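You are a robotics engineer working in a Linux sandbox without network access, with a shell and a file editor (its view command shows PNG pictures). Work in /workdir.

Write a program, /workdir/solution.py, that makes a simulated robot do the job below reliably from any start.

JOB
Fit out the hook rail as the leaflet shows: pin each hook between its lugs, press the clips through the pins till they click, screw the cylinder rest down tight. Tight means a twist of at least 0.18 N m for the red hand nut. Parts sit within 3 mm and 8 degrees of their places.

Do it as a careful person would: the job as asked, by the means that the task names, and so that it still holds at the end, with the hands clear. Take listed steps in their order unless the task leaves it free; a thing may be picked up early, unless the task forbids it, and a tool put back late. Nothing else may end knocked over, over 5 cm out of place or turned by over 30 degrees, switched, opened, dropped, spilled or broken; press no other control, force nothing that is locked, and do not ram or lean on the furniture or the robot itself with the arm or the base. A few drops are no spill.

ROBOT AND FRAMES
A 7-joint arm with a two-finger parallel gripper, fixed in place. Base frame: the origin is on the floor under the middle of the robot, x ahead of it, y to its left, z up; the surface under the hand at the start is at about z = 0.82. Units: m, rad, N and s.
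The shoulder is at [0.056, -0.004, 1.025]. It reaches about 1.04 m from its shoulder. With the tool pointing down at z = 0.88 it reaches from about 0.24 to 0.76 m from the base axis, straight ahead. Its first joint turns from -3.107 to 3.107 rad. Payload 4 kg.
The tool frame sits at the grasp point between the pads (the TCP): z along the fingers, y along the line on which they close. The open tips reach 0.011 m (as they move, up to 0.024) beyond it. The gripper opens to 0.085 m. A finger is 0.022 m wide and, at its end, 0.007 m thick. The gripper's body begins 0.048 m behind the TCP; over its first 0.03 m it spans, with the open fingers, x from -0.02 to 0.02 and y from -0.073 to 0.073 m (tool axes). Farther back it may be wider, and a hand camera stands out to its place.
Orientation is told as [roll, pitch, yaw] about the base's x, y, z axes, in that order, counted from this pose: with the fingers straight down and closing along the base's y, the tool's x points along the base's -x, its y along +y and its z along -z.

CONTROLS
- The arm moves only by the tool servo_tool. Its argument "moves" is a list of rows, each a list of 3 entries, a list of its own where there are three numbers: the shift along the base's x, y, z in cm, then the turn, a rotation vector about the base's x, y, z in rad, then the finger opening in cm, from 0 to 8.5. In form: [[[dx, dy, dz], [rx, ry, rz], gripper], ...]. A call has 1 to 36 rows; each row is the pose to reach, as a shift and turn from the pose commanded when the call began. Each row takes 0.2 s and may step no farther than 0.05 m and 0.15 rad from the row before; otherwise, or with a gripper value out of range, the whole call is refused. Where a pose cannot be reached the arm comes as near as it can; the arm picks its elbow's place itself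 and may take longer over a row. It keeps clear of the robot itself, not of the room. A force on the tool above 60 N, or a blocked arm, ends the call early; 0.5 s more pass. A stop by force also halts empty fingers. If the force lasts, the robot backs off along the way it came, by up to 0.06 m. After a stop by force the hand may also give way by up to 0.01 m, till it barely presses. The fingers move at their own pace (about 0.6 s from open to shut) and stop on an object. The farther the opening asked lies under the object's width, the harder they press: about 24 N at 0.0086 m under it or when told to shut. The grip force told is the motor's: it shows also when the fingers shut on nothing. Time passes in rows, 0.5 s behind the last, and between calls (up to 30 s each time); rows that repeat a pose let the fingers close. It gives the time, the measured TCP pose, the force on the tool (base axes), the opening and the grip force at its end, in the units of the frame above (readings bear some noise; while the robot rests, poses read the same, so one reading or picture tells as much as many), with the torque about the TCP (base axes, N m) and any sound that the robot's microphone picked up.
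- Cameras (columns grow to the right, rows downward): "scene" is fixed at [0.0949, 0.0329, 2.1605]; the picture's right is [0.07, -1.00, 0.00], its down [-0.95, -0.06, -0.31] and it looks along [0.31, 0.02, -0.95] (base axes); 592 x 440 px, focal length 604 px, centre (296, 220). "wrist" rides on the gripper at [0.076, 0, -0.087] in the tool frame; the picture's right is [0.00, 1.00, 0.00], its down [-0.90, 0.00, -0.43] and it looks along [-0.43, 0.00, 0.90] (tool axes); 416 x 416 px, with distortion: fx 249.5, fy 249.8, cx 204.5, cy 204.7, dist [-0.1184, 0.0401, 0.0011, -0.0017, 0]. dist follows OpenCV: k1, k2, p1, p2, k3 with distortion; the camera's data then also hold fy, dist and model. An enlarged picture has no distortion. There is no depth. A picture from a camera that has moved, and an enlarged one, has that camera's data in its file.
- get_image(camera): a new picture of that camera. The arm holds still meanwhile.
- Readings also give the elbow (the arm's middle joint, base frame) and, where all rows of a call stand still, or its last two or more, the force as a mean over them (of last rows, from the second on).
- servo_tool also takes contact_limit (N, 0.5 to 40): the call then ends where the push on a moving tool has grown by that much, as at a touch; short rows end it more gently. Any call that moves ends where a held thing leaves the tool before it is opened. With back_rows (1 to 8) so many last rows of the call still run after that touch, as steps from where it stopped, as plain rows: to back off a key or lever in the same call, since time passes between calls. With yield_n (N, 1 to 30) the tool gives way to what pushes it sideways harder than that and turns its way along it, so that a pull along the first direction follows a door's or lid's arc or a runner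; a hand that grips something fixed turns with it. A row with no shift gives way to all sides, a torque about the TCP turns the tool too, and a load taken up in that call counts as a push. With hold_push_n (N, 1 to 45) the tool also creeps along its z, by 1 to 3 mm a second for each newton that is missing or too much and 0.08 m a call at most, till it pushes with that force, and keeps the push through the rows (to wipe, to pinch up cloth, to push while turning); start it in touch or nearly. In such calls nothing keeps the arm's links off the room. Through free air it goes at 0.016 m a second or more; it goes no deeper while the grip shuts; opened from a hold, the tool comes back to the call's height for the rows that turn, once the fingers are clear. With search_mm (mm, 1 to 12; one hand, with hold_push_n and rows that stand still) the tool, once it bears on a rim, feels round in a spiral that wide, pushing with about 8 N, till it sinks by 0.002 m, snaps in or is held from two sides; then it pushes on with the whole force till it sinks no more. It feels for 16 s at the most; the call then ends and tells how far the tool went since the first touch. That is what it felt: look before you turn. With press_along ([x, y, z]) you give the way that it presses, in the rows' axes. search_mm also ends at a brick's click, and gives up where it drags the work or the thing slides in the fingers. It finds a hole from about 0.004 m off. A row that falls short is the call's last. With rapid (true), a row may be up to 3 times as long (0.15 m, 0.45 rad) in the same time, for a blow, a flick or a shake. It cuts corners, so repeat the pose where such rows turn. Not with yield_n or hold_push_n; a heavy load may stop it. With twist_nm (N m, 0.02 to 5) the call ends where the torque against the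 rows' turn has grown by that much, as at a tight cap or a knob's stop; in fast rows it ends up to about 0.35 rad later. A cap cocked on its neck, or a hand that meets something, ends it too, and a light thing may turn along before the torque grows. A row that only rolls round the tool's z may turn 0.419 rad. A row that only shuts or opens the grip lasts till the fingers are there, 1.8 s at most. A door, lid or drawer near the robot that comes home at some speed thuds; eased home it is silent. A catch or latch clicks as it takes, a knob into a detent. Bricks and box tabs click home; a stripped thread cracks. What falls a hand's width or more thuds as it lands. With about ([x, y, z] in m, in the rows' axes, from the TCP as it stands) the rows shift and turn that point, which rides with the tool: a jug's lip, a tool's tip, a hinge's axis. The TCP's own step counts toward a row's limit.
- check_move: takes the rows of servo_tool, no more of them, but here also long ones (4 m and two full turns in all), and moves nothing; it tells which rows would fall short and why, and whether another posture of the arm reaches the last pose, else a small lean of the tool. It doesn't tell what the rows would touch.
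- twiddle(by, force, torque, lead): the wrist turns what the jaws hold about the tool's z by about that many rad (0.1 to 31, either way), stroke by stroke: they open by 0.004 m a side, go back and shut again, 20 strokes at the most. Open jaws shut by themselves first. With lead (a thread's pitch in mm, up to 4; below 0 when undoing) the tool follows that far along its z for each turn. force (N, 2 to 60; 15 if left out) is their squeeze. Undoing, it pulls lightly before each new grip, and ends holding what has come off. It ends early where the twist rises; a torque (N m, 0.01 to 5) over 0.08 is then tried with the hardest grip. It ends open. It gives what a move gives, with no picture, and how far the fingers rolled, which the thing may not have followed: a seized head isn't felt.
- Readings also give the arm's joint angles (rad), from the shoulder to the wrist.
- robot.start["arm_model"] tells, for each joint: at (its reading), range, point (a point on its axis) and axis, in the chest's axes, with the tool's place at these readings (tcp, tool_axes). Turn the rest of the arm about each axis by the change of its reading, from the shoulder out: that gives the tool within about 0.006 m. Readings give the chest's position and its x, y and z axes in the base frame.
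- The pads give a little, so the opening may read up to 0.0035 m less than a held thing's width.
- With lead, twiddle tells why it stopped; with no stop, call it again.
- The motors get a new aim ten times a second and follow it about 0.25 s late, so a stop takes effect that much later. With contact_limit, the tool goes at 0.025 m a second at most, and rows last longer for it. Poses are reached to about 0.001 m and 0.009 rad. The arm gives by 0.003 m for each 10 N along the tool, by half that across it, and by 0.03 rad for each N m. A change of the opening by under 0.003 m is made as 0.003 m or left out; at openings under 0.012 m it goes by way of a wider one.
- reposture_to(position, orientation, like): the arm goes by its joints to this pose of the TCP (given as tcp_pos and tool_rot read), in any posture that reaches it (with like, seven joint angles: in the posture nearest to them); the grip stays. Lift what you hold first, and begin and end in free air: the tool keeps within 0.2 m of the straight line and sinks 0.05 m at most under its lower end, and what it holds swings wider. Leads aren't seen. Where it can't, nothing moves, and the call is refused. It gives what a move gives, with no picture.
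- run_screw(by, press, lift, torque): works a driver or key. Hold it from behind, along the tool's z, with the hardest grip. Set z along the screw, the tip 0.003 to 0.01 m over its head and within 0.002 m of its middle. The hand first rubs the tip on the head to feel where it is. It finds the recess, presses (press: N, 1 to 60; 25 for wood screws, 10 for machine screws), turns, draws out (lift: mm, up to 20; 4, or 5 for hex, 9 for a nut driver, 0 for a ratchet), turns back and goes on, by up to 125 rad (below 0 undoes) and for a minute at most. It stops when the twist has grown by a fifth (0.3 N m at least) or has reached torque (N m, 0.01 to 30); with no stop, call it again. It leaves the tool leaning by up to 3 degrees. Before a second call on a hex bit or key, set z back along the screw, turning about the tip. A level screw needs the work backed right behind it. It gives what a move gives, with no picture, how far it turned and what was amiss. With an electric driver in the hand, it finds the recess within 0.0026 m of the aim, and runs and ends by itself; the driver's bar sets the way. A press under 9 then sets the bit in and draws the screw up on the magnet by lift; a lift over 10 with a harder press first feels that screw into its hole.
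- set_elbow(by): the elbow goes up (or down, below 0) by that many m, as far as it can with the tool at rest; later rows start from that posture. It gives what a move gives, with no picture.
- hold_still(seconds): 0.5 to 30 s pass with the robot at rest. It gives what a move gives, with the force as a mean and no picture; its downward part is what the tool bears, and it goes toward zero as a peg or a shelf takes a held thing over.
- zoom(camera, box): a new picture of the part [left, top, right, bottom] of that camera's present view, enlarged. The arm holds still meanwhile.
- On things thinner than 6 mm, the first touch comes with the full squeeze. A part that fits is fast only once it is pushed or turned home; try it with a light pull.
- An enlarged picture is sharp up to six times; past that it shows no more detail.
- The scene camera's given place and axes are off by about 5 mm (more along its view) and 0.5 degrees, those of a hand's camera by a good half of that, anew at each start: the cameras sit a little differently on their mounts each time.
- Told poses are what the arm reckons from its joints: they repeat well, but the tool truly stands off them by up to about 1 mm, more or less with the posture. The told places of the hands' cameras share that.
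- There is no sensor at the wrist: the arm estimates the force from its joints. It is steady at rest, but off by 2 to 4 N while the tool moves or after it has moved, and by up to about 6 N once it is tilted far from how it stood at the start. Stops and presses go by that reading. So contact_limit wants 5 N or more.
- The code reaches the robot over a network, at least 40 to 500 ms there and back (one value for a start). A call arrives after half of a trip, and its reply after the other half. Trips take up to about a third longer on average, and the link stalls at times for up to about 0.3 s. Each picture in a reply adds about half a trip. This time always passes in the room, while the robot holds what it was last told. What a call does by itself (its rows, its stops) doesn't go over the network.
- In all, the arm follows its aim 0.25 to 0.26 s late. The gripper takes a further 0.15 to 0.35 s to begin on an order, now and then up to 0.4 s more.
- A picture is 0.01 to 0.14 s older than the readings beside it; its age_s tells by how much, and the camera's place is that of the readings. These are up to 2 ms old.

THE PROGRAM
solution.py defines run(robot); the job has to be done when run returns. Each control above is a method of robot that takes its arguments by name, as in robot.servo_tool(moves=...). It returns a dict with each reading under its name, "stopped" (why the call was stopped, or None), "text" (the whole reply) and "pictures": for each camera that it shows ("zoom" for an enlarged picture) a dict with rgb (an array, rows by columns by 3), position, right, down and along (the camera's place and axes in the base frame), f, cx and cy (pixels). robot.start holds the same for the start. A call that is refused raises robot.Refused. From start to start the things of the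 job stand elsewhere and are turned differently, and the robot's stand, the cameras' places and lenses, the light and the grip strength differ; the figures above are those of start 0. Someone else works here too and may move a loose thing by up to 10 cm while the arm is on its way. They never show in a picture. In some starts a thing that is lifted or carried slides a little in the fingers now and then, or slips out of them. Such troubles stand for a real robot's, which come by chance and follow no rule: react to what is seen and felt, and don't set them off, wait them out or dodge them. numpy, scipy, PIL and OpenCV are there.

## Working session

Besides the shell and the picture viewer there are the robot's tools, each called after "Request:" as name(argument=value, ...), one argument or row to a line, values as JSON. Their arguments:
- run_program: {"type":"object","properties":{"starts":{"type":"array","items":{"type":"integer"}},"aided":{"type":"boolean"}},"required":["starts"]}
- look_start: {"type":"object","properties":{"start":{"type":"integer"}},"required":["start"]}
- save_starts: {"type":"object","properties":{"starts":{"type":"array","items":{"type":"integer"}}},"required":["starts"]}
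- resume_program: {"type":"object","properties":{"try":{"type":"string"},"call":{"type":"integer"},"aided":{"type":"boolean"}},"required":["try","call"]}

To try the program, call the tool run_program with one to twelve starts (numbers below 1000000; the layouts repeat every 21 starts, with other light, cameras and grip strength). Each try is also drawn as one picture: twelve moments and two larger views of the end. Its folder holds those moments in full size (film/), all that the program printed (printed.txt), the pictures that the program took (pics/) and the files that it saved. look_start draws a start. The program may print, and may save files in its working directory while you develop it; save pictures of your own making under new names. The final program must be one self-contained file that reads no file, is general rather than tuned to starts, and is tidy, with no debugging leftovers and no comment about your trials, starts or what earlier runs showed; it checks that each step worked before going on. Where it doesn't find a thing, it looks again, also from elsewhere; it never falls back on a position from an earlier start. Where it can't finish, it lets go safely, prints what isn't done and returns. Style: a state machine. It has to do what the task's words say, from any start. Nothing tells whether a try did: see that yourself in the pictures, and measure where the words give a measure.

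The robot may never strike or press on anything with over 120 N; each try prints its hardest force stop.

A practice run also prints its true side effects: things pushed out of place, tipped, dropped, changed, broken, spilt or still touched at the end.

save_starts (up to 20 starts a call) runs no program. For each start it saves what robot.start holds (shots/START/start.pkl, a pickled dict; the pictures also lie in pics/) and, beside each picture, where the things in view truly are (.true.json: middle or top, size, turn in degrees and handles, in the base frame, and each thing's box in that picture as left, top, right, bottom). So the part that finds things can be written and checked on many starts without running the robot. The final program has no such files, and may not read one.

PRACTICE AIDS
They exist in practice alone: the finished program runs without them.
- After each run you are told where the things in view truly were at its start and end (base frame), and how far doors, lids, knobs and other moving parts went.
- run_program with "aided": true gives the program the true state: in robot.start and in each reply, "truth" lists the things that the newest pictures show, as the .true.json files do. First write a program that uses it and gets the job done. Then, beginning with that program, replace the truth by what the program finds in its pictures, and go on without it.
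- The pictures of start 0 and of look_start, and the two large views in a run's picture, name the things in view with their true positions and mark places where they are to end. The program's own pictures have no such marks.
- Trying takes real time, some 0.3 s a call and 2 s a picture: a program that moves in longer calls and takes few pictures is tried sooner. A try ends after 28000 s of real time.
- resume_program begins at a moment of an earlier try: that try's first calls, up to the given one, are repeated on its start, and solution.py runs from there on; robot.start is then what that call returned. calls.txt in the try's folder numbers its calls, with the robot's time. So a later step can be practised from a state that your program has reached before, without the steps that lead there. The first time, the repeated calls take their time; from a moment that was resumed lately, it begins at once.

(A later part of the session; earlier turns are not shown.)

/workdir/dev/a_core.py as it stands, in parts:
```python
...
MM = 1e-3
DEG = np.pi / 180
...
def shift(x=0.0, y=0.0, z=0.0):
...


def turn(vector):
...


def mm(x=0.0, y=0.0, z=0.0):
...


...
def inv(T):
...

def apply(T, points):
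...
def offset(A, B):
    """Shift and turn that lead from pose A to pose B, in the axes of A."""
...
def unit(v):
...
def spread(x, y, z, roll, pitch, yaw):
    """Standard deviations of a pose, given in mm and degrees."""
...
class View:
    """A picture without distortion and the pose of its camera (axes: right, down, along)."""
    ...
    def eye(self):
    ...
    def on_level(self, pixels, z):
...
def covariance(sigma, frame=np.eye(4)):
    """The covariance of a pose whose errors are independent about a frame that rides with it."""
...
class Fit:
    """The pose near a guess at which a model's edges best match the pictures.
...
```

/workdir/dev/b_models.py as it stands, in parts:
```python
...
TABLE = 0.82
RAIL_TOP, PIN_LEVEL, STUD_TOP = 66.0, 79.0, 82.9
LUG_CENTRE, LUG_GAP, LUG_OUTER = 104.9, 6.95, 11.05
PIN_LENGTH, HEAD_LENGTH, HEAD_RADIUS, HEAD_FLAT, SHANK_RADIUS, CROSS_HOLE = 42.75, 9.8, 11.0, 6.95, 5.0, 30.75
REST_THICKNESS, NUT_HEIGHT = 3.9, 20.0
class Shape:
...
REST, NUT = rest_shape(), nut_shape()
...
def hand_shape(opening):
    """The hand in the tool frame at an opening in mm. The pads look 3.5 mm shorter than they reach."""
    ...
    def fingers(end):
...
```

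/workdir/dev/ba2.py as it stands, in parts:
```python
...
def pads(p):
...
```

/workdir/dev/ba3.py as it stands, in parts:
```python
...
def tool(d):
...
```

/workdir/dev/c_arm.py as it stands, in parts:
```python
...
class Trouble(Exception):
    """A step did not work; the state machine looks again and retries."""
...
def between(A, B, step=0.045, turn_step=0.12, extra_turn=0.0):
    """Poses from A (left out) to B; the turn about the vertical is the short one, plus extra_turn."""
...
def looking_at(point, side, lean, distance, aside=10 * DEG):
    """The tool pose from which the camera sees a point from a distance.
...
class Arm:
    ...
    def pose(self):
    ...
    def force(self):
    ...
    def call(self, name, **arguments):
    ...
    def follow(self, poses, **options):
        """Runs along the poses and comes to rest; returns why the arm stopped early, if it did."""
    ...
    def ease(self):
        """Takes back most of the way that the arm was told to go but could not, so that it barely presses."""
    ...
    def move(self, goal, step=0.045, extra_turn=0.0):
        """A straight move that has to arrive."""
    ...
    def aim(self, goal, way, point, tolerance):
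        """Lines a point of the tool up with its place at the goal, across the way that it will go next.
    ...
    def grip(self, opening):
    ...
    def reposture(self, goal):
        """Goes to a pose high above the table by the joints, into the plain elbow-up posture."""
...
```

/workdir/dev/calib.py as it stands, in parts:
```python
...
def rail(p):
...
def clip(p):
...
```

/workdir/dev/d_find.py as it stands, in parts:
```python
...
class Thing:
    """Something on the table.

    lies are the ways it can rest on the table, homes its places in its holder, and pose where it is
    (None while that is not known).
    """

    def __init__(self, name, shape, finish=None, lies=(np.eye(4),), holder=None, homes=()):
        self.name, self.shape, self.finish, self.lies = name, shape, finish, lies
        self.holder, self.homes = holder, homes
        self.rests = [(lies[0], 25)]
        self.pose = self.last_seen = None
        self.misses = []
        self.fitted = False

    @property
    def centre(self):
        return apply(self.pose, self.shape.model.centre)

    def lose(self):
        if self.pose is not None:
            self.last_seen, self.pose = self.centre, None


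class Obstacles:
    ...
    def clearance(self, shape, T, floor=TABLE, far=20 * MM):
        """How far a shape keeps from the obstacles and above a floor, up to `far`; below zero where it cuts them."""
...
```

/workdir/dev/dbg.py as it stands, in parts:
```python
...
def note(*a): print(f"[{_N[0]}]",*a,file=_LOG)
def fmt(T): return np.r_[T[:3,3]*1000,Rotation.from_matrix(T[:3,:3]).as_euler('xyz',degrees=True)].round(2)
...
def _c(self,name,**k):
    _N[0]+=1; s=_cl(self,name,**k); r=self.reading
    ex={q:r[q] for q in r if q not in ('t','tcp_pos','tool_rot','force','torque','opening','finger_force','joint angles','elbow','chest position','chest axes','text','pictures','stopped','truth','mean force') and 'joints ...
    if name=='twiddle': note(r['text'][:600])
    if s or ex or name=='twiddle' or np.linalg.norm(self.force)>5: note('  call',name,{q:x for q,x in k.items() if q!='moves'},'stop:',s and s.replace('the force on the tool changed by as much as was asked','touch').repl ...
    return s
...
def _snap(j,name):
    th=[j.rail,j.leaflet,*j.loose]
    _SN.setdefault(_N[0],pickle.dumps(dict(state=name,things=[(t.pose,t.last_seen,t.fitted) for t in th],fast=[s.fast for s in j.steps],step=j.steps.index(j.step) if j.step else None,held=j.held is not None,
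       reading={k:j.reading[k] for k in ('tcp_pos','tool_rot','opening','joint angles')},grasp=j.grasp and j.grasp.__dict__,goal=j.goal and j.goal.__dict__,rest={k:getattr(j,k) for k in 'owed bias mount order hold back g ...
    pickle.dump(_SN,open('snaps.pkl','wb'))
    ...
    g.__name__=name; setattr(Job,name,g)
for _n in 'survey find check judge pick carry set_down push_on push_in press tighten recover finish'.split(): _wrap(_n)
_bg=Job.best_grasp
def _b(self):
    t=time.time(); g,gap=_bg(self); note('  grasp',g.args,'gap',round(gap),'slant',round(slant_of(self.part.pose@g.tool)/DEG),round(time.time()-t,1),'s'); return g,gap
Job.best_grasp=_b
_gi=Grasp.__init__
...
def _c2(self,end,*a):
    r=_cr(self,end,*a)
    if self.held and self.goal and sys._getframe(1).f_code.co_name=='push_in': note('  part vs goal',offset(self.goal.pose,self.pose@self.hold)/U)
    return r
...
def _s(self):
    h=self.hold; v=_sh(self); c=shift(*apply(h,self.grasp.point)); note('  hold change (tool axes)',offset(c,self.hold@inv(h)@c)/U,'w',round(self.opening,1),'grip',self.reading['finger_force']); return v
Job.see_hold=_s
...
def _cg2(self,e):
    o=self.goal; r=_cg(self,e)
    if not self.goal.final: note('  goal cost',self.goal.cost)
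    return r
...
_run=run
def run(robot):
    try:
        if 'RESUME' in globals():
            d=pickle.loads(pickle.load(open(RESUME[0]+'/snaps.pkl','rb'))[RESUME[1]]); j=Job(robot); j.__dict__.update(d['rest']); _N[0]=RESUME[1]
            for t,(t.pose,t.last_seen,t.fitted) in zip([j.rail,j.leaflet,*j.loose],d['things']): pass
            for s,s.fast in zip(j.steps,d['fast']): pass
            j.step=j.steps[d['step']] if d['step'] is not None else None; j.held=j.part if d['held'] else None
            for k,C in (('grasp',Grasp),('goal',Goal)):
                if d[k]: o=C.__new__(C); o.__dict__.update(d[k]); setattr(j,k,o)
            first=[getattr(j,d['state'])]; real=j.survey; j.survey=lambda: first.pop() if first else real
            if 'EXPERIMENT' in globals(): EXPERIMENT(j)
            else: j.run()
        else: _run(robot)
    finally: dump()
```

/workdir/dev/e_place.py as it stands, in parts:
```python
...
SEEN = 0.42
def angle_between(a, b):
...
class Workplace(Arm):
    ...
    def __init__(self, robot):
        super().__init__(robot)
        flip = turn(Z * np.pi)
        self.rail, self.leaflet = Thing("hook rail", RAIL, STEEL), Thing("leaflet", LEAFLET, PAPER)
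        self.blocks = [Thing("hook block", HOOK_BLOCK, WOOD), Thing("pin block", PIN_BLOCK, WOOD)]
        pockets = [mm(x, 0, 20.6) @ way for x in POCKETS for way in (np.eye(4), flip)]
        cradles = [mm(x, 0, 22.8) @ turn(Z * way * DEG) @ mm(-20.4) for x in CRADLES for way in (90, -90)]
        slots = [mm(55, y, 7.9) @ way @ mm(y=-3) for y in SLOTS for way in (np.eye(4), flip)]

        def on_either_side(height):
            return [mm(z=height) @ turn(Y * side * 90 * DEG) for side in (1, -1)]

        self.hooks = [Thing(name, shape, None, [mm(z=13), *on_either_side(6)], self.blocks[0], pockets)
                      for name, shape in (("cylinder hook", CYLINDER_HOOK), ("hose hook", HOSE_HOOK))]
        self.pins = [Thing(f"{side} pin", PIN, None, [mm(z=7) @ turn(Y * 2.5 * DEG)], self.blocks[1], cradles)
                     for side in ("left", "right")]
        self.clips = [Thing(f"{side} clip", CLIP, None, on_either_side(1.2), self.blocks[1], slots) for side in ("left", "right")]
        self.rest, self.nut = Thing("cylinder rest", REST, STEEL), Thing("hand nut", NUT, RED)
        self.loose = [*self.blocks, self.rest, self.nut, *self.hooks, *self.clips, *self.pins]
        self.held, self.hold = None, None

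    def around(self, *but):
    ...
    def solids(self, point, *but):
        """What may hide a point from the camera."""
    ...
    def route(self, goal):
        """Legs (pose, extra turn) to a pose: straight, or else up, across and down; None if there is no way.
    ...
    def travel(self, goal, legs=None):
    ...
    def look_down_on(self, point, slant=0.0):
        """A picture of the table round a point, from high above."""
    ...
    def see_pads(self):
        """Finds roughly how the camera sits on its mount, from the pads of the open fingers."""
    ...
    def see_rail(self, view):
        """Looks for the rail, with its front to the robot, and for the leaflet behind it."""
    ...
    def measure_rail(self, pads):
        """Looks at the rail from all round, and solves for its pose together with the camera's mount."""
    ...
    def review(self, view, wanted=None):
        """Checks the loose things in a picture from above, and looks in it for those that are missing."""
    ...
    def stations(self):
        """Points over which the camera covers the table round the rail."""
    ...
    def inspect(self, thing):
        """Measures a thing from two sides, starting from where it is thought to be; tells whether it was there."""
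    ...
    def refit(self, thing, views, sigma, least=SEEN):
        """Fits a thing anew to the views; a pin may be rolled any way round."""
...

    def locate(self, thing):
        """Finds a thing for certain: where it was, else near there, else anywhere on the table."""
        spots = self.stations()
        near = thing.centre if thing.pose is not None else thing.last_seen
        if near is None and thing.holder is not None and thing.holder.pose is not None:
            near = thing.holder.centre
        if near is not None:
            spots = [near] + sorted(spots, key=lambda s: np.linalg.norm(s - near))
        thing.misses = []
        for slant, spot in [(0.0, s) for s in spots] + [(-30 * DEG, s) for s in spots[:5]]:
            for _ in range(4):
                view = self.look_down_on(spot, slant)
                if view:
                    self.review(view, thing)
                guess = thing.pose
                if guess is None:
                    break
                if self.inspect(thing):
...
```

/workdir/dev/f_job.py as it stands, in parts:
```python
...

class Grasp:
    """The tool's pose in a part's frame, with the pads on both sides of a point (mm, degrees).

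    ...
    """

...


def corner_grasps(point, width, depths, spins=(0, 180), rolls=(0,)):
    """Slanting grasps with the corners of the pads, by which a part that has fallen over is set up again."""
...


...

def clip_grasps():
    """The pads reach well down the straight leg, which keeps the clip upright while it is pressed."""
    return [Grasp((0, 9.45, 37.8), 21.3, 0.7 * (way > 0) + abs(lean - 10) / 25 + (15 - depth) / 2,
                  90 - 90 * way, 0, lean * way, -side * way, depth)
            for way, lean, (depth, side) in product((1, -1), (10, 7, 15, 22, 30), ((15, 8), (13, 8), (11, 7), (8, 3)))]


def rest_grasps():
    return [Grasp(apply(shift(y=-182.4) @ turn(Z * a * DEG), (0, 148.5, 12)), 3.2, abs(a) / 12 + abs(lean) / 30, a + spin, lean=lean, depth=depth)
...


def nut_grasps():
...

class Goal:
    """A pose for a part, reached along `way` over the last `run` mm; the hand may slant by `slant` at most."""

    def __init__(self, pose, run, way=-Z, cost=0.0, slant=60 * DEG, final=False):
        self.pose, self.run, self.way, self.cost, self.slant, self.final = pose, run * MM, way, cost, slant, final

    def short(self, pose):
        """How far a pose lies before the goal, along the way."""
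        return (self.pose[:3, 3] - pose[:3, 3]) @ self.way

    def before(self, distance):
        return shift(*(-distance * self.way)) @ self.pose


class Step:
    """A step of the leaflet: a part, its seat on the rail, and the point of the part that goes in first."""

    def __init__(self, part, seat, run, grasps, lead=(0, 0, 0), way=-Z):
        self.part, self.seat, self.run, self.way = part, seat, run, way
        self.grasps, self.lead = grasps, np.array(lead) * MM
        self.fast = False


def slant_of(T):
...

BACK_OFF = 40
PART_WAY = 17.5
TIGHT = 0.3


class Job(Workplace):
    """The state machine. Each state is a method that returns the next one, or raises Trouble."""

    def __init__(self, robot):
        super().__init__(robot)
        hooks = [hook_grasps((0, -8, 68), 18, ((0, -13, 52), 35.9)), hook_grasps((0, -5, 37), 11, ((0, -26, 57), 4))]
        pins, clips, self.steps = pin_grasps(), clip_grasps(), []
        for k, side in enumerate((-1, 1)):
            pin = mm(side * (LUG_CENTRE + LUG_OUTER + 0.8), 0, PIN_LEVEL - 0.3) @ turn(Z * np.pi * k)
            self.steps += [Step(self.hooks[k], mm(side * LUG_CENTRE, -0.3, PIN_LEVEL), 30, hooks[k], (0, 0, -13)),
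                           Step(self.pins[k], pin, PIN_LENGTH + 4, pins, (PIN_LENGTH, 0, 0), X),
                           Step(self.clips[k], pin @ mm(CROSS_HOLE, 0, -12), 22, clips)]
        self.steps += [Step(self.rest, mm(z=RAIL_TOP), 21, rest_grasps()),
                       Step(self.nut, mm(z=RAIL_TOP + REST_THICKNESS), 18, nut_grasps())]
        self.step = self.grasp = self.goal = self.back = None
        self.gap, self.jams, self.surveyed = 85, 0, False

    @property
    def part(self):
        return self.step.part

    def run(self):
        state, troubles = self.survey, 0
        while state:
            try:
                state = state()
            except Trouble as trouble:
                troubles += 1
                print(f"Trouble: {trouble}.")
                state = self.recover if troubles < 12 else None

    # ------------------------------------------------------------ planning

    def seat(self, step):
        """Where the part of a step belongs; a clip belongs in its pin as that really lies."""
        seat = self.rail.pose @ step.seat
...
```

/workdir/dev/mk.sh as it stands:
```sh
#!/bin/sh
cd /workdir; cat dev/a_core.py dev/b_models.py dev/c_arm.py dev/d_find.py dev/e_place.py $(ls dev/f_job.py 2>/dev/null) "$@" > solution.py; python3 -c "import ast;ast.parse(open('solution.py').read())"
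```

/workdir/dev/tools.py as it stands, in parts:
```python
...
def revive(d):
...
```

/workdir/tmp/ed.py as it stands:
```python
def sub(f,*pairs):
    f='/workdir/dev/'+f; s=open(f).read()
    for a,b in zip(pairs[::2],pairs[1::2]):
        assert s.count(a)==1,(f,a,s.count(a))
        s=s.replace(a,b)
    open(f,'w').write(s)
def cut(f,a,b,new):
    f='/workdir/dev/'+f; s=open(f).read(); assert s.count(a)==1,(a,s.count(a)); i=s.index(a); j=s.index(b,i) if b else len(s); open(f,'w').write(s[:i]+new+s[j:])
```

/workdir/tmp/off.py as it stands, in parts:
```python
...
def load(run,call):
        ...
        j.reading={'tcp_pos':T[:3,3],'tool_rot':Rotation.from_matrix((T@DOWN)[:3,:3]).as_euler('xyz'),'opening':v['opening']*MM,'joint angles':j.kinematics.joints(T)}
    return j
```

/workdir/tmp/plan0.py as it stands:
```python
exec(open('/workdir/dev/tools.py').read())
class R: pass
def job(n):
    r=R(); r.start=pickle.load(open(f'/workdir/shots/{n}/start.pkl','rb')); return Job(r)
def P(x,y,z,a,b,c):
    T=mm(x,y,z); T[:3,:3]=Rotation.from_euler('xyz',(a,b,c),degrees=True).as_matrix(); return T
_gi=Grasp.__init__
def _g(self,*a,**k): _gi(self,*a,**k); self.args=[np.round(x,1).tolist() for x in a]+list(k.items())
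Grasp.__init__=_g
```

```bash
cd /workdir && cat > tmp/t.py <<'EOF'
exec(open('/workdir/tmp/off.py').read())
import re
run='026_start0'
D=pickle.load(open(f'/workdir/runs/{run}/data.pkl','rb')); V={v['n']:v for v in D['views']}
L=open(f'/workdir/runs/{run}/log.txt').read().split('\n'); c=None
for l in L:
    m=re.match(r'\[(\d+)\] == carry',l)
    if m: c=int(m[1])
    m=re.match(r'\[(\d+)\]\s+hold change',l)
    if not m: continue
    n=int(m[1]); j=load(run,c)
    view=revive(V[n]); model=j.part.shape.model; pads=shift(*apply(j.hold,j.grasp.point)); t=time.time()
    others=j.solids(view.tool[:3,3],j.part) ; down=unit(-view.tool[2,:3]*(1,0,1))
    fits=[Fit([view], model, view.tool @ j.hold, covariance(spread(0.7, 0.7, 0.7, 2, 2, 1.5), inv(j.hold) @ pads), others, 100)]
    for d,a in product((2,7,12,17,22),(0,-18,18)):
        h=pads@shift(*down*d*MM)@turn(Y*a*DEG)@inv(pads)@j.hold
        fits.append(Fit([view],model,view.tool@h,covariance(spread(2,0.7,3,2,7,2),inv(h)@pads),others,60,3))
    f=max(fits[1:],key=lambda f:f.quality)
    print(n,j.part.name,'narrow',round(fits[0].quality,2),fits[0].count,'wide',round(f.quality,2),f.count,(offset(pads,inv(view.tool)@f.pose@inv(j.hold)@pads)/U).round(1))
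EOF
python3 tmp/t.py; grep "part vs goal\|seat miss.*True\|grasp \[" runs/026_start0/log.txt | sed 's/  */ /g' | cut -c1-120
```

```text
59 cylinder hook narrow 0.85 199 wide 0.88 201 [-1.3 -0.2  4.6  0.  -0.3 -0.2]
63 cylinder hook narrow 0.87 197 wide 0.9 190 [-1.9 -0.1  1.8  0.1  1.3 -0.3]
96 left pin narrow 0.69 247 wide 0.71 242 [-2.   0.5  1.4  0.4 -0.6  0.1]
102 left pin narrow 0.8 248 wide 0.8 248 [-0.7  0.4 -0.1 -0.1  0.   0.1]
137 left clip narrow 0.67 317 wide 0.67 308 [-0.9  0.1  1.   0.1 -0.6 -0.9]
143 left clip narrow 0.73 319 wide 0.74 313 [-1.8 -0.   2.1 -0.1  0.2  0. ]
179 hose hook narrow 0.83 222 wide 0.83 221 [-0.2  0.2 -0.3  0.2 -0.1  0. ]
185 hose hook narrow 0.84 221 wide 0.83 222 [-0.8  0.3  0.1  0.2  0.8  0. ]
223 right pin narrow 0.72 243 wide 0.75 240 [-2.3 -0.3  1.9 -0.1 -0.5 -0.5]
227 right pin narrow 0.79 246 wide 0.8 251 [-1.1 -0.3  0.7  0.2 -0.4 -0.6]
259 right clip narrow 0.67 305 wide 0.69 305 [-1.  -0.5  0.1  1.5  0.7 -0.4]
266 right clip narrow 0.77 302 wide 0.77 301 [-0.9 -0.5 -0.   1.6  0.6 -0.3]
302 cylinder rest narrow 0.88 283 wide 0.88 291 [-0.4  0.   0.2 -0.1  0.2 -0.1]
307 cylinder rest narrow 0.8 281 wide 0.8 286 [-0.2  0.1 -0.3  0.6  0.2 -0. ]
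333 hand nut narrow 0.82 320 wide 0.83 318 [-0.7 -0.6  0.9  0.3  0.2  0.3]
339 hand nut narrow 0.78 325 wide 0.78 323 [-0.5 -0.6  0.7  0.   0.5 -0.1]
[50] grasp [[0, -8, 68], 12, 0.0, -90, ('lean', 0), ('depth', 18)] gap 24 slant 0 0.0 s
[66] part vs goal [ 0.01 0.34 -0.37 -0.03 0.02 -0.23]
[79] seat miss [-0.13 0.63 0.08 0.16 -0.2 -0.26] fitted True
[86] grasp [[-4.9, 0.0, 0.0], 22.0, 0.8, 0, 0, -5, 8, 3] gap 34 slant 5 0.2 s
[107] part vs goal [ 0.66 -0.15 -0.5 0.21 0.56 0.17]
[117] seat miss [-0.03 -0.26 0.07 0.33 0.23 -0.08] fitted True
[124] grasp [[0.0, 9.4, 37.8], 21.3, 0.1, 180, 0, -7, 8, 15] gap 33 slant 6 0.0 s
[145] part vs goal [-0.41 0.38 0.33 -0.11 0.09 0.17]
[159] seat miss [-1.3 0.79 -0.18 -2.09 0.12 0.08] fitted True
[167] grasp [[0, -5, 37], 12, 0.0, -90, ('lean', 0), ('depth', 11)] gap 24 slant 0 0.0 s
[192] part vs goal [ 0.45 0.82 -0.1 0.09 -0.24 -0.18]
[204] seat miss [ 0.83 0.51 -0.62 -0.11 0.15 -0.04] fitted True
[211] grasp [[-4.9, 0.0, 0.0], 22.0, 1.0, 0, 0, -5, 10, 3] gap 34 slant 5 0.3 s
[232] part vs goal [ 1.2 0. -0.8 -0.14 0.37 -0.7 ]
[242] seat miss [-0.41 -0.11 -0.08 0.87 0.53 -0.19] fitted True
[249] grasp [[0.0, 9.4, 37.8], 21.3, 0.1, 180, 0, -7, 8, 15] gap 33 slant 7 0.0 s
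[273] part vs goal [-0.01 -0.6 0.31 -0.15 -0.41 0.08]
[286] seat miss [-0.42 -0.25 0.11 -1.89 0.17 -0.59] fitted True
[293] grasp [[0.0, -33.9, 12.0], 3.2, 0.0, 0, ('lean', 0), ('depth', 6.5)] gap 15 slant 0 0.0 s
[310] part vs goal [-0.19 -0.3 -0.45 0.02 -0.03 -0.06]
[317] seat miss [-0.29 -0.14 0.07 0.06 -0.07 0.18] fitted True
[323] grasp [[0, 0, 14], 26.5, 0.0, 300, 0, 0, ('depth', 5.5)] gap 38 slant 1 0.3 s
[344] part vs goal [-0.04 -0.09 7.04 0.07 0.05 0.18]
[355] seat miss [ -0.79 -0.23 -0.28 -2.51 0.35 -128.86] fitted True
```

```bash
cd /workdir && cat > tmp/t.py <<'EOF'
exec(open('/workdir/tmp/ed.py').read())
cut('f_job.py','def corner_grasps(','def clip_grasps','''def corner_grasps(point, width, depths, leans=(-55, -45, -35, 35, 45, 55), spins=(0, 180), rolls=(0,)):
    """Slanting grasps with the corners of the pads, by which a part that has fallen over is set up again."""
    return [Grasp(point, width, 3 + (max(depths) - depth) / 2, spin, roll, lean, side * (11 - depth), depth)
            for spin, roll, lean, side, depth in product(spins, rolls, leans, (-1, 1), depths)]


def hook_grasps(point, depth, edgewise):
    grasps = [Grasp(point, 12, 0.7 * (spin > 0) + abs(lean) / 40, spin, lean=lean, depth=depth)
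              for spin, lean in product((-90, 90), (0, -12, 12, -25, 25, -40, 40))]
    return grasps + [g for spot, width in (edgewise, ((0, 0, 0), 26)) for g in corner_grasps(spot, width, (2, 3, 4.5))]


def pin_grasps():
    """By the head, to push it in; by the shank, to stand it on its head and lay it down the right way up."""
    grasps = [Grasp((-HEAD_LENGTH / 2, 0, 0), 2 * HEAD_RADIUS, 0.6 * (way < 0) + abs(side - 8) / 10 + (6 - depth) / 2,
                    90 - 90 * way, roll * way, lean * way, side * way, depth)
              for roll, way, lean, side, depth in product((0, -5, 5, -12, 12, -20, 20, -30, 30), (1, -1),
                                                          (0, -5, -10, -20, -30, 10, 25), (8, 10, 0, -6), (6, 4.5, 3))]
    shank, rolls = ((19, 0, 0), 2 * SHANK_RADIUS), range(0, 360, 15)
    return (grasps + corner_grasps(*shank, (3.2, 4.5), (35, 45, 55), (0,), rolls)
            + corner_grasps(*shank, (3.2, 4.5), (-35, -45, -55), (180,), rolls)
            + [Grasp(*shank, 3, spin, roll, 0, 0, 3.5) for spin, roll in product((0, 180), rolls)])


''')
cut('f_job.py','def clip_grasps','def rest_grasps','''def clip_grasps():
    """The pads reach well down the straight leg, which keeps the clip upright while it is pressed."""
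    return [Grasp((0, 9.45, 37.8), 21.3, 0.7 * (way > 0) + abs(lean - 10) / 25 + (15 - depth) / 2,
                  90 - 90 * way, 0, lean * way, -side * way, depth)
            for way, lean, (depth, side) in product((1, -1), (10, 7, 15, 22, 30), ((15, 8), (13, 8), (11, 7), (8, 3)))]


''')
cut('f_job.py','class Goal:','class Step:','''class Goal:
    """A pose for a part, reached along `way` over the last `run` mm; the hand may slant by `slant` at most.

    A seat on the rail costs nothing; a place on the table costs the more, the more regrasps are still to come.
    """

    def __init__(self, pose, run, way=-Z, cost=0.0, slant=STEEPEST):
        self.pose, self.run, self.way, self.cost, self.slant = pose, run * MM, way, cost, slant
        self.final = cost == 0
        self.leads_on = True if self.final else None

    def short(self, pose):
        """How far a pose lies before the goal, along the way."""
        return (self.pose[:3, 3] - pose[:3, 3]) @ self.way

    def before(self, distance):
        return shift(*(-distance * self.way)) @ self.pose


''')
sub('f_job.py','''class Grasp:''','''STEEPEST = 62 * DEG


class Grasp:''')
cut('f_job.py','BACK_OFF = 40','def run(robot)','''BACK_OFF = 40
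TIGHT = 0.3
PATIENCE = 14


class Job(Workplace):
    """The state machine. Each state is a method that returns the next one, or raises Trouble."""

    def __init__(self, robot):
        super().__init__(robot)
        hooks = [hook_grasps((0, -8, 68), 18, ((0, -13, 52), 35.9)), hook_grasps((0, -5, 37), 11, ((0, -26, 57), 4))]
        pins, clips, self.steps = pin_grasps(), clip_grasps(), []
        for k, side in enumerate((-1, 1)):
            pin = mm(side * (LUG_CENTRE + LUG_OUTER + 0.5), 0, PIN_LEVEL - 0.3) @ turn(Z * np.pi * k)
            self.steps += [Step(self.hooks[k], mm(side * LUG_CENTRE, -0.7, PIN_LEVEL), 32, hooks[k], (0, 0, -13)),
                           Step(self.pins[k], pin, PIN_LENGTH + 4, pins, (PIN_LENGTH, 0, 0), X),
                           Step(self.clips[k], pin @ mm(CROSS_HOLE, 0, -12), 22, clips)]
        self.steps += [Step(self.rest, mm(z=RAIL_TOP), 21, rest_grasps()),
                       Step(self.nut, mm(z=RAIL_TOP + REST_THICKNESS), 18, nut_grasps())]
        self.step = self.grasp = self.goal = self.back = None
        self.goals, self.gap = [], 85
        self.attempts = self.setbacks = 0
        self.surveyed = False

    @property
    def part(self):
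        return self.step.part

    def run(self):
        state = self.survey
        while state:
            try:
                state = state()
            except Trouble as trouble:
                print(f"Trouble: {trouble}.")
                self.attempts, self.setbacks = self.attempts + 1, self.setbacks + 1
                state = self.recover if self.attempts < PATIENCE + 4 else None
        undone = [step.part.name for step in self.steps if not step.part.fitted]
        print(f"Not done: {', '.join(undone)}." if undone else "The hook rail is fitted out.")

    # ------------------------------------------------------------ planning

    def seat(self, step):
        """Where the part of a step belongs; a clip belongs in its pin as that really lies."""
        seat = self.rail.pose @ step.seat
        if step.part in self.clips:
            seat[:2, 3] = apply(self.pins[self.clips.index(step.part)].pose, np.array([CROSS_HOLE, 0, 3]) * MM)[:2]
        return Goal(seat, step.run, seat[:3, :3] @ step.way)

    def engaged(self):
        """Whether the part is on its way into its seat, so that it can only go on or back."""
        seat, pose = self.seat(self.step), self.part.pose
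        short = seat.short(pose)
        return (self.part in [*self.pins, *self.clips, self.nut] and short < seat.run - 5 * MM
                and np.linalg.norm(apply(pose, self.step.lead) - apply(seat.before(short), self.step.lead)) < 3.5 * MM
                and angle_between(pose[:3, :3] @ self.step.way, seat.way) < 15 * DEG)

    def seated(self, step):
        miss = offset(self.seat(step).pose, step.part.pose)
        turned = angle_between(step.part.pose[:3, 2], Z) if step.part is self.nut else np.linalg.norm(miss[3:])
        return np.linalg.norm(miss[:3]) < 2.2 * MM and turned < 6.5 * DEG

    def free_spot(self):
        """A place on the table before the rail that has room round it and is easy to reach."""
        obstacles = Obstacles(self.around(self.part))
        spots = [self.rail.pose @ mm(x, y) for x in range(-280, 281, 40) for y in (-110, -150, -190)]
        return max(spots, key=lambda T: obstacles.clearance(NUT, T, 0, 0.11) - abs(np.linalg.norm(T[:2, 3]) - 0.5) / 2
                   - np.linalg.norm(T[:3, 3] - self.part.centre) / 20)

    def list_goals(self):
        """Where the part may go next, cheapest first: its seat, or the table, to be taken anew from there."""
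        part, model, spot, goals = self.part, self.part.shape.model, self.free_spot(), [self.seat(self.step)]
        if part is self.nut:
            goals = [Goal(goals[0].pose @ turn(Z * a * DEG), self.step.run, slant=6 * DEG) for a in range(0, 360, 15)]
        for k, lie in enumerate([*part.rests, part.pose], 1):
            lie = shift(*-apply(lie, model.centre)[:2], -apply(lie, model.points)[:, 2].min()) @ lie
            goals += [Goal(spot @ turn(Z * a * DEG) @ lie, 10, cost=10 * k) for a in range(0, 360, 30)]
        return goals

    def effort(self, obstacles, T, width, end):
        """The cost of working at a tool pose, and the opening with which to come and go; None if it cannot be done.

        The hand comes or goes with open fingers along its own z, and with shut ones to the pose `end`.
        """
        back = T @ mm(z=-BACK_OFF)
        room = obstacles.clearance(hand_shape(round(width)), T)
        if room < 0.8 * MM:
            return None
        strain = max(self.kinematics.strain(P) for P in (T, back, end, shift(z=15 * MM) @ end))
        if strain >= 1:
            return None
        room = min([room] + [obstacles.clearance(hand_shape(round(width)), P) for P in between(T, end, 10 * MM)])
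        for gap in (width + 12, width + 7):
            free = min(room, *(obstacles.clearance(hand_shape(round(gap)), P) for P in [T, *between(T, back, 10 * MM)]))
            if free > (1.5 if gap > width + 10 else 0.8) * MM:
                return strain + (slant_of(T) / (40 * DEG)) ** 2 + 0.5 * max(2.5 - free / MM, 0) + 0.3 * (gap < width + 10), gap
        return None

    def best_goal(self, goals, hold, width, limit=np.inf):
        """The cheapest goal under a limit for a part that is held so: (cost, goal, opening), or None."""
        obstacles, best, tool = Obstacles(self.around(self.part)), None, inv(hold)
        for goal in goals:
            if goal.cost >= limit:
                break
            if goal.leads_on is False or slant_of(goal.pose @ tool) > goal.slant:
                continue
            effort = self.effort(obstacles, goal.pose @ tool, width, goal.before(goal.run) @ tool)
            if effort and goal.cost + effort[0] < limit:
                if goal.leads_on is None:
                    goal.leads_on = bool(self.best_grasp(goal.pose, [g for g in self.goals if g.cost < goal.cost], True))
                if goal.leads_on:
                    limit = goal.cost + effort[0]
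                    best = limit, goal, effort[1]
        return best

    def best_grasp(self, pose, goals, any_will_do=False, out=25 * MM * Z):
        """The cheapest grasp that takes the part from a pose to one of the goals: (grasp, opening), or None."""
        obstacles, best, limit = Obstacles(self.around(self.part)), None, np.inf
        options = [(slant_of(pose @ grasp.tool), grasp) for grasp in self.step.grasps]
        options = [(grasp.cost + (slant / (40 * DEG)) ** 2, grasp) for slant, grasp in options if slant < STEEPEST]
        for least, grasp in sorted(options, key=lambda option: option[0]):
            if least >= limit or (best and any_will_do):
                break
            T = pose @ grasp.tool
            effort = self.effort(obstacles, T, grasp.width, shift(*out) @ T)
            onward = effort and self.best_goal(goals, inv(grasp.tool), grasp.width, limit - grasp.cost - effort[0])
            if onward:
                best, limit = (grasp, effort[1]), grasp.cost + effort[0] + onward[0]
        return best

    def way_up(self):
        """Tool poses that lift the held part, after drawing it from under the rail if need be."""
        obstacles, low = Obstacles(self.around(self.part.holder)), shift(z=8 * MM) @ self.pose
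        least = min(self.room(obstacles, low) - 1 * MM, 3 * MM)
        for distance, a in product((0, 15, 30, 45, 60), np.arange(12) * 30 * DEG):
            aside = mm(distance * np.cos(a), distance * np.sin(a)) @ low
            poses = between(low, aside, 8 * MM) + between(aside, shift(z=0.07) @ aside, 8 * MM)
            if all(self.room(obstacles, T) > least for T in poses) and self.kinematics.strain(aside) < 1:
                return [low, aside, shift(z=18 * MM) @ aside] if distance else [shift(z=18 * MM) @ low]
        return [shift(z=18 * MM) @ low]

    # ------------------------------------------------------------ small moves and looks

    def creep(self, end, limit, step=1.5):
        """Moves the tool slowly to a pose; tells whether a touch of `limit` N stopped it."""
        stopped = self.follow(between(self.pose, end, step * MM, 0.03), contact_limit=limit)
        if stopped and "as much as was asked" not in stopped:
            raise Trouble(f"the arm stopped ({stopped})")
        return bool(stopped)

    def see_hold(self):
        """Measures how the part sits in the fingers; it may have slid down or swung between the pads."""
        model, pads = self.part.shape.model, shift(*apply(self.hold, self.grasp.point))
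        view = self.view(apply(self.pose @ self.hold, model.centre), model.radius + 16 * MM)
        others = self.solids(self.pose[:3, 3], self.part)
        down = pads @ turn(Y * np.arctan2(-view.tool[2, 0], -view.tool[2, 2]))
        slid = [(down @ mm(z=way) @ turn(Y * swing * DEG) @ inv(down) @ self.hold, spread(1.2, 0.7, 3, 2, 7, 2))
                for way, swing in product((1, 6, 11, 16, 21), (0, -18, 18))]
        fits = [Fit([view], model, view.tool @ hold, covariance(sigma, inv(hold) @ down), others, 60)
                for hold, sigma in [(self.hold, spread(0.7, 0.7, 0.7, 2, 2, 1.5)), *slid]]
        fit = max(fits, key=lambda f: (f.count > 40) * (f.quality + 0.04 * (f is fits[0])))
        if fit.quality < SEEN + 0.1:
            raise Trouble(f"the {self.part.name} was not made out in the fingers")
        self.hold = inv(view.tool) @ fit.pose

    def choose_goal(self, goals):
        """Takes the best of the goals for the part as it is held; tells whether any would do."""
        best = self.best_goal(goals, self.hold, self.grasp.width)
        if best:
            _, self.goal, self.gap = best
        return bool(best)

    def let_go(self):
        """Opens the fingers a little and draws the hand back."""
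        self.ease()
        if self.held:
            self.held.pose, self.held = self.pose @ self.hold, None
        self.back = self.pose @ mm(z=-BACK_OFF)
        self.grip(self.gap)
        self.move(self.back, 8 * MM)
        self.back = None

    # ------------------------------------------------------------ the states

    def survey(self):
        """Finds the rail, sets the camera right against it, and takes a first look at the loose things."""
        scene, base = View(self.robot.start["pictures"]["scene"]), self.kinematics.shoulder
        middle = self.kinematics.bearing(scene.on_level(scene.size / 2, TABLE))
        self.move(shift(z=max(1.2 - self.pose[2, 3], 0.01)) @ self.pose)
        for bearing in middle + np.array([0, 25, -25, 50, -50]) * DEG:
            spot = np.r_[base[:2] + 0.54 * np.array([np.cos(bearing), np.sin(bearing)]), TABLE]
            self.reposture(looking_at(spot, bearing, 0, 0.5, 0))
            pads = self.see_pads()
            if self.see_rail(self.view(spot, 1)):
                break
        else:
            raise Trouble("the rail was not found")
        self.measure_rail(pads)
        for spot in self.stations()[:3]:
            view = self.look_down_on(spot)
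            if view:
                self.review(view)
        self.surveyed = True
        return self.choose

    def choose(self):
        """Takes up the first step of the leaflet that is not done."""
        self.step = next((step for step in self.steps if not step.part.fitted), None)
        self.attempts = 0
        return self.find if self.step else self.finish

    def find(self):
        self.locate(self.part)
        return self.judge

    def check(self):
        """Looks at the part where it was let go."""
        return self.judge if self.inspect(self.part) else self.find

    def judge(self):
        self.part.fitted = self.seated(self.step) and (self.step.fast or self.part not in [*self.clips, self.nut])
        return self.choose if self.part.fitted else self.pick if self.attempts < PATIENCE else self.finish

    def pick(self):
        part, seat, engaged = self.part, self.seat(self.step), self.engaged()
        threaded = engaged and part is self.nut
        out = 0 * Z if threaded else (seat.short(part.pose) - seat.run) * seat.way if engaged else 25 * MM * Z
        self.goals = self.list_goals()
        best = self.best_grasp(part.pose, self.goals, out=out)
        if best is None:
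            raise Trouble(f"there is no way to take the {part.name}")
        self.grasp, self.gap = best
        self.grip(self.gap)
        self.travel(part.pose @ self.grasp.tool @ mm(z=-BACK_OFF))
        if not self.still_there(part):
            raise Trouble(f"the {part.name} is no longer where it was")
        T, self.back = part.pose @ self.grasp.tool, self.pose
        self.aim(T @ mm(z=-BACK_OFF + 5), T[:3, 2], np.zeros(3), 0.55)
        if self.creep(T, 8, 3):
            raise Trouble(f"the fingers met something on their way to the {part.name}")
        self.grip(0)
        if not -4 < self.opening - self.grasp.width < 2.5:
            raise Trouble(f"the fingers did not close on the {part.name} as they should")
        self.held, self.hold, self.back = part, inv(self.pose) @ part.pose, None
        self.attempts, self.setbacks = self.attempts + 1, 0
        if threaded:
            return self.tighten
        for T in [shift(*out) @ self.pose] if engaged else self.way_up():
            if self.creep(T, 15, 4):
                self.let_go()
                raise Trouble(f"the {part.name} is caught on something")
        return self.carry

    def carry(self):
        """Brings the part before its goal, and makes sure there how it is held."""
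        self.see_hold()
        for _ in range(4):
            if not self.choose_goal([g for g in self.goals if not g.final or self.setbacks < 3]):
                raise Trouble(f"there is no way to set the {self.part.name} down as it is held")
            before = shift(z=8 * MM) @ self.goal.before(self.goal.run)
            self.travel(before @ inv(self.hold))
            self.see_hold()
            if np.linalg.norm(offset(before, self.pose @ self.hold) / spread(4, 4, 4, 6, 6, 6)) < 1 and self.choose_goal([self.goal]):
                return self.set_down
        raise Trouble(f"the {self.part.name} keeps shifting in the fingers")

    def set_down(self):
        """Lines the part up and slides it along the way into its goal, by feel."""
        goal, tool = self.goal, inv(self.hold)
        start, self.back = goal.before(goal.run) @ tool, self.pose
        if self.creep(start, 6, 4):
            raise Trouble(f"the {self.part.name} met something before its place")
        self.aim(start, goal.way, apply(self.hold, self.step.lead), 0.3)
        beyond, limit = (6, 10) if goal.final and self.part in self.pins else (6, 5) if self.part in self.hooks else (3.5, 5)
        self.creep(shift(*(goal.way * (goal.short(self.pose @ self.hold) + beyond * MM))) @ self.pose, limit)
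        short = goal.short(self.pose @ self.hold)
        if goal.final and short > (10 if self.part is self.nut else 5 if self.part in self.hooks else 3) * MM:
            self.ease()
            self.creep(start, 25, 3)
            raise Trouble(f"the {self.part.name} stuck {short / MM:.0f} mm before its seat")
        self.back = None
        if goal.final and self.part in [*self.clips, self.nut]:
            return self.tighten if self.part is self.nut else self.press
        self.let_go()
        return self.check

    def press(self):
        """Presses the clip ever harder until it clicks, or slides too far in the fingers."""
        self.heard, level = "", self.pose[2, 3]
        while not self.heard and level - self.pose[2, 3] < 5 * MM and self.force[2] < 25:
            depth = np.clip((11 - self.force[2]) * 0.8, 2, 8)
            if self.follow(between(self.pose, mm(z=-depth) @ self.pose, 2 * MM)):
                break
        self.step.fast = "snap" in self.heard or "click" in self.heard
        self.let_go()
        return self.check

    def tighten(self):
        """Runs the nut down its thread until the twist says that it is tight."""
        self.held.pose, self.held = self.pose @ self.hold, None
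        for _ in range(6):
            stopped = self.call("twiddle", by=12.5, force=20, torque=TIGHT, lead=1.25)
            self.order = self.opening
            if stopped:
                break
        self.nut.pose, self.step.fast = self.pose @ self.hold, "torque asked for" in (stopped or "")
        self.let_go()
        return self.check

    def recover(self):
        """Gets the hand free after a trouble, and goes on from what it then holds."""
        if self.held and self.opening < max(self.grasp.width - 5, 0.7):
            self.held.pose, self.held = self.pose @ self.hold, None
            self.part.lose()
        if not self.held and self.order < self.gap:
            self.grip(self.gap)
        if self.back is not None:
            back, self.back = self.back, None
            self.move(back, 8 * MM)
        if self.held:
            return self.carry if self.setbacks < 5 and self.attempts < PATIENCE else self.put_aside
        if self.attempts >= PATIENCE:
            return self.finish
        return self.find if self.step else self.choose if self.surveyed else self.survey

    def put_aside(self):
        """Lowers the part, just as it is held, on to a free spot of the table, or else on to what is below."""
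        lowest = apply(self.pose @ self.hold, self.part.shape.model.points)[:, 2].min()
        above = shift(*(self.free_spot()[:3, 3] - [*self.pose[:2, 3], lowest - 0.04])) @ self.pose
        legs = self.route(above)
        if legs:
            self.travel(above, legs)
        self.creep(shift(z=TABLE - self.pose[2, 3]) @ self.pose, 6, 3)
        self.let_go()
        return self.check

    def finish(self):
        """Takes the hand clear of the work."""
        if self.surveyed:
            self.look_down_on(self.rail.pose[:3, 3])
        return None


''')
sub('d_find.py','''    lies are the ways it can rest on the table, homes its places in its holder, and pose where it is
    (None while that is not known).
    """

    def __init__(self, name, shape, finish=None, lies=(np.eye(4),), holder=None, homes=()):
        self.name, self.shape, self.finish, self.lies = name, shape, finish, lies
        self.holder, self.homes = holder, homes
        self.rests = [(lies[0], 25)]
''','''    lies are the ways it can rest on the table, and rests those of them in which it may be put down to be taken
    anew, best first. homes are its places in its holder, and pose is where it is (None while that is not known).
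    """

    def __init__(self, name, shape, finish=None, lies=(np.eye(4),), rests=1, holder=None, homes=()):
        self.name, self.shape, self.finish, self.lies, self.rests = name, shape, finish, lies, lies[:rests]
        self.holder, self.homes = holder, homes
''')
sub('e_place.py','[mm(z=13), *on_either_side(6)], self.blocks[0]','[mm(z=13), *on_either_side(6)], 1, self.blocks[0]',
'''[mm(z=7) @ turn(Y * 2.5 * DEG)], self.blocks[1], cradles)''','''[mm(z=7) @ turn(Y * 2.5 * DEG), mm(z=HEAD_LENGTH) @ turn(Y * -90 * DEG)],
                           2, self.blocks[1], cradles)''',
'on_either_side(1.2), self.blocks[1]','on_either_side(1.2), 0, self.blocks[1]',
'''    def locate(self''','''    def still_there(self, thing):
        """A last look before a grasp; tells whether the thing is where it was, and sets its pose right."""
        model = thing.shape.model
        view = self.view(thing.centre, model.radius + 9 * MM)
        if not self.refit(thing, [view], spread(0.5, 0.5, 0.4, 0.7, 0.7, 0.7)):
            return False
        level = inv(thing.pose) @ shift(*thing.centre)
        here, moved_ = (Fit([view], model, thing.pose, covariance(sigma, level), self.solids(thing.centre, thing))
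                        for sigma in (spread(0.3, 0.3, 0.3, 0.3, 0.3, 0.3), spread(6, 6, 0.3, 0.3, 0.3, 8)))
        return moved_.quality < here.quality + 0.1

    def locate(self''')
sub('dbg.py',"set_down push_on push_in press tighten recover finish","set_down press tighten recover put_aside finish","back gap jams surveyed","back gap attempts setbacks surveyed",
"""def _b(self):
    t=time.time(); g,gap=_bg(self); note('  grasp',g.args,'gap',round(gap),'slant',round(slant_of(self.part.pose@g.tool)/DEG),round(time.time()-t,1),'s'); return g,gap
""","""def _b(self,pose,goals,*a,**k):
    t=time.time(); r=_bg(self,pose,goals,*a,**k)
    if r and not a: note('  grasp',r[0].args,'gap',round(r[1]),'slant',round(slant_of(self.part.pose@r[0].tool)/DEG),round(time.time()-t,1),'s')
    return r
""","f_code.co_name=='push_in'","f_code.co_name=='set_down' and a[0] in (5,10)","    if name=='twiddle': note(r['text'][:600])\n","",
"            first=[getattr","            if j.step and j.part.pose is not None: j.goals=j.list_goals()\n            first=[getattr",
"'w',round(self.opening,1),'grip',self.reading['finger_force'])","'w',round(self.opening,1),'grip',self.reading['finger_force'],'q',round(max(f[4] for f in _FITS[-16:]),2))",
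"if not self.goal.final:","if r and not self.goal.final:")
EOF
python3 tmp/t.py; sed -i 's/^    return j$/    if j.step and j.part.pose is not None: j.goals=j.list_goals()\n    return j/' tmp/off.py; cat > tmp/t.py <<'EOF'
exec(open('/workdir/tmp/off.py').read())
j=load('026_start8',119)
def chain(j):
  for k in range(5):
    t=time.time(); j.goals=j.list_goals(); b=j.best_grasp(j.part.pose,j.goals)
    if not b: print('  none',round(time.time()-t,1)); return
    g,gap=b; c,goal,_=j.best_goal(j.goals,inv(g.tool),g.width)
    print('  ',g.args,'slant',round(slant_of(j.part.pose@g.tool)/DEG),round(slant_of(goal.pose@g.tool)/DEG),'goal',goal.cost,fmt(goal.pose).round(),round(time.time()-t,1),'s')
    j.part.pose=goal.pose
    if goal.final: return
chain(j)
for yaw in (0,90,180):
  print(yaw); j.part.pose=P(620,30-500*(yaw==90),830,170,8.2,yaw); j.blocks[0].pose=None; j.hooks[1].pose=None; chain(j)
EOF
python3 tmp/t.py
```

```text
  none 7.6
0
  none 7.5
90
  none 0.1
180
  none 7.4
```

```bash
cd /workdir && cat > tmp/t.py <<'EOF'
exec(open('/workdir/tmp/off.py').read())
j=load('026_start8',119)
ob=Obstacles(j.around(j.part)); print(fmt(j.free_spot()))
def opts(pose):
    r=[]
    for g in j.step.grasps:
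        T=pose@g.tool
        if slant_of(T)<STEEPEST and g.cost>=3 and g.width<11:
            e=j.effort(ob,T,g.width,shift(z=.025)@T)
            r.append((g,e,ob.clearance(hand_shape(10),T),j.kinematics.strain(T)))
    return r
r=opts(j.part.pose); print(len(r),sum(bool(x[1]) for x in r))
for g,e,c,s in r:
    if g.args[4] in(225,) : print(g.args,e,round(c*1000,1),round(s,2))
EOF
python3 tmp/t.py
```

```text
[ 395.79 -274.55  819.19   -0.03    0.09 -134.86]
114 2
[[19, 0, 0], 10.0, 3.6, 0, 225, 35, -7.8, 3.2] None -8.5 2.25
[[19, 0, 0], 10.0, 3.0, 0, 225, 35, -6.5, 4.5] None -8.5 2.25
[[19, 0, 0], 10.0, 3.6, 0, 225, 35, 7.8, 3.2] None 2.2 2.29
[[19, 0, 0], 10.0, 3.0, 0, 225, 35, 6.5, 4.5] None 0.4 2.28
[[19, 0, 0], 10.0, 3.6, 0, 225, 45, -7.8, 3.2] None -10.3 2.68
[[19, 0, 0], 10.0, 3.0, 0, 225, 45, -6.5, 4.5] None -10.0 2.68
[[19, 0, 0], 10.0, 3.6, 0, 225, 45, 7.8, 3.2] None 2.2 2.73
[[19, 0, 0], 10.0, 3.0, 0, 225, 45, 6.5, 4.5] None 0.4 2.72
[[19, 0, 0], 10.0, 3, 0, 225, 0, 0, 3.5] (np.float64(0.45440933702465813), 22.0) 1.7 0
```

```bash
cd /workdir && cat > tmp/t.py <<'EOF'
exec(open('/workdir/tmp/off.py').read())
j=load('026_start8',119)
ob=Obstacles(j.around(j.part))
for G in j.goals[1:]:
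    n=0; cl=[];st=[]
    for g in j.step.grasps:
        T=G.pose@g.tool
        if slant_of(T)<STEEPEST and g.cost>=3 and g.width<11 and g.args[5]!=0:
            e=j.effort(ob,T,g.width,shift(z=.025)@T); n+=bool(e); cl.append(ob.clearance(hand_shape(10),T)); st.append(j.kinematics.strain(T))
    print(G.cost,fmt(G.pose).round(),n,round(max(cl)*1000,1),round(min(st),2), bool(j.best_grasp(G.pose,[g for g in j.goals if g.cost<G.cost],True)))
EOF
python3 tmp/t.py
```

```text
10 [ 407. -263.  826.   -0.    3. -135.] 3 0.9 0 False
10 [ 400. -259.  826.    0.    3. -105.] 1 0.8 0 False
10 [ 391. -259.  826.    0.    3.  -75.] 2 0.9 0 False
10 [ 384. -263.  826.    0.    3.  -45.] 2 0.8 0 False
10 [ 380. -270.  826.    0.    2.  -15.] 1 0.8 0 False
10 [ 380. -279.  826.    0.    2.   15.] 2 0.9 0 False
10 [ 384. -286.  826.    0.    2.   45.] 3 0.9 0 False
10 [ 392. -291.  826.   -0.    2.   75.] 3 0.9 0 False
10 [ 400. -291.  826.   -0.    2.  105.] 2 0.9 0.11 False
10 [ 408. -286.  826.   -0.    2.  135.] 0 0.9 0.68 False
10 [ 412. -279.  826.   -0.    3.  165.] 0 0.9 0.31 False
10 [ 412. -270.  826.   -0.    3. -165.] 3 0.9 0 False
20 [ 394. -276.  829.  -18.  -90. -117.] 324 20.0 0 False
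20 [ 395. -276.  829.   12.  -90. -117.] 324 20.0 0 False
20 [ 396. -276.  829.   42.  -90. -117.] 323 20.0 0 False
20 [ 397. -276.  829.   72.  -90. -117.] 323 20.0 0 False
20 [ 398. -275.  829.  102.  -90. -117.] 322 20.0 0 False
20 [ 398. -274.  829.  132.  -90. -117.] 325 20.0 0 False
20 [ 397. -273.  829.  162.  -90. -117.] 326 20.0 0 False
20 [ 396. -273.  829. -168.  -90. -117.] 327 20.0 0 False
20 [ 395. -273.  829. -138.  -90. -117.] 328 20.0 0 False
20 [ 394. -273.  829. -108.  -90. -117.] 327 20.0 0 False
20 [ 394. -274.  829.  -78.  -90. -117.] 325 20.0 0 False
20 [ 394. -275.  829.  -48.  -90. -117.] 325 20.0 0 False
30 [ 405. -288.  830.  136.    8.  130.] 0 2.7 0.61 False
30 [ 410. -281.  830.  136.    8.  160.] 0 2.7 0.48 False
30 [ 412. -273.  830.  136.    8. -170.] 6 2.7 0.02 False
30 [ 409. -265.  830.  136.    8. -140.] 4 2.7 0 False
30 [ 403. -260.  830.  136.    8. -110.] 3 2.7 0 False
30 [ 394. -258.  830.  136.    8.  -80.] 1 2.7 0 False
30 [ 387. -261.  830.  136.    8.  -50.] 0 2.6 0.36 False
30 [ 381. -268.  830.  136.    8.  -20.] 0 2.6 0.09 False
30 [ 380. -276.  830.  136.    8.   10.] 1 2.6 0 False
30 [ 383. -284.  830.  136.    8.   40.] 3 2.7 0 False
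30 [ 389. -289.  830.  136.    8.   70.] 6 2.7 0 False
30 [ 397. -291.  830.  136.    8.  100.] 6 2.7 0.09 False
```

```bash
cd /workdir && cat > tmp/t.py <<'EOF'
exec(open('/workdir/tmp/off.py').read())
j=load('026_start8',119)
ob=Obstacles(j.around(j.part)); G=j.goals[0]
print(fmt(j.hooks[0].pose), fmt(j.rail.pose))
for g in j.step.grasps:
    if g.width>20 and g.args[4]==0 and g.args[7]!=4.5 and abs(g.args[6]) in(8,10):
        T=G.pose@g.tool; H=hand_shape(22)
        print(g.args[3:],j.effort(ob,T,g.width,G.before(G.run)@g.tool),[round(Obstacles([t]).clearance(H,T)*1000,1) for t in (j.rail,j.hooks[0],j.leaflet)],round(j.kinematics.strain(T),2))
EOF
python3 tmp/t.py | head -30
```

```text
[ 717.34 -165.33  897.42   -0.06   -0.2  -134.88] [ 643.19 -238.6   819.43   -0.03    0.09 -134.86]
[0, 0, 0, 8, 6] None [np.float64(1.2), np.float64(-1.4), 20.0] 0.9
[0, 0, 0, 8, 3] None [np.float64(2.4), np.float64(-1.4), 20.0] 0.93
[0, 0, 0, 10, 6] None [np.float64(1.2), np.float64(0.6), 20.0] 0.93
[0, 0, 0, 10, 3] None [np.float64(4.2), np.float64(0.6), 20.0] 0.96
[0, 0, -5, 8, 6] None [np.float64(0.9), np.float64(3.0), 20.0] 1.78
[0, 0, -5, 8, 3] None [np.float64(2.1), np.float64(3.0), 20.0] 1.78
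[0, 0, -5, 10, 6] None [np.float64(0.9), np.float64(5.0), 20.0] 1.78
[0, 0, -5, 10, 3] None [np.float64(3.9), np.float64(5.0), 20.0] 1.78
[0, 0, -10, 8, 6] None [np.float64(0.6), np.float64(5.3), 20.0] 1.78
[0, 0, -10, 8, 3] None [np.float64(1.9), np.float64(5.8), 20.0] 1.78
[0, 0, -10, 10, 6] None [np.float64(0.6), np.float64(7.3), 20.0] 1.78
[0, 0, -10, 10, 3] None [np.float64(3.6), np.float64(7.8), 20.0] 1.78
[0, 0, -20, 8, 6] None [np.float64(-0.0), np.float64(6.1), 20.0] 1.78
[0, 0, -20, 8, 3] None [np.float64(1.6), np.float64(7.1), 20.0] 1.78
[0, 0, -20, 10, 6] None [np.float64(-0.1), np.float64(8.0), 20.0] 1.78
[0, 0, -20, 10, 3] None [np.float64(2.7), np.float64(9.0), 20.0] 1.78
[0, 0, -30, 8, 6] None [np.float64(-2.0), np.float64(5.4), 20.0] 1.78
[0, 0, -30, 8, 3] None [np.float64(0.6), np.float64(6.9), 20.0] 1.78
[0, 0, -30, 10, 6] None [np.float64(-3.0), np.float64(7.1), 20.0] 1.78
[0, 0, -30, 10, 3] None [np.float64(-0.4), np.float64(8.6), 20.0] 1.78
[0, 0, 10, 8, 6] None [np.float64(0.2), np.float64(-14.5), 20.0] 0.23
[0, 0, 10, 8, 3] None [np.float64(0.2), np.float64(-14.5), 20.0] 0.24
[0, 0, 10, 10, 6] None [np.float64(1.1), np.float64(-13.0), 20.0] 0.25
[0, 0, 10, 10, 3] None [np.float64(2.2), np.float64(-12.5), 20.0] 0.26
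[0, 0, 25, 8, 6] None [np.float64(-3.3), np.float64(-19.1), 20.0] 0
[0, 0, 25, 8, 3] None [np.float64(-3.3), np.float64(-19.1), 20.0] 0
[0, 0, 25, 10, 6] None [np.float64(-1.3), np.float64(-19.1), 20.0] 0
[0, 0, 25, 10, 3] None [np.float64(-1.3), np.float64(-19.1), 20.0] 0
[180, 0, 0, -8, 6] None [np.float64(1.2), np.float64(-1.4), 20.0] 0.9
```

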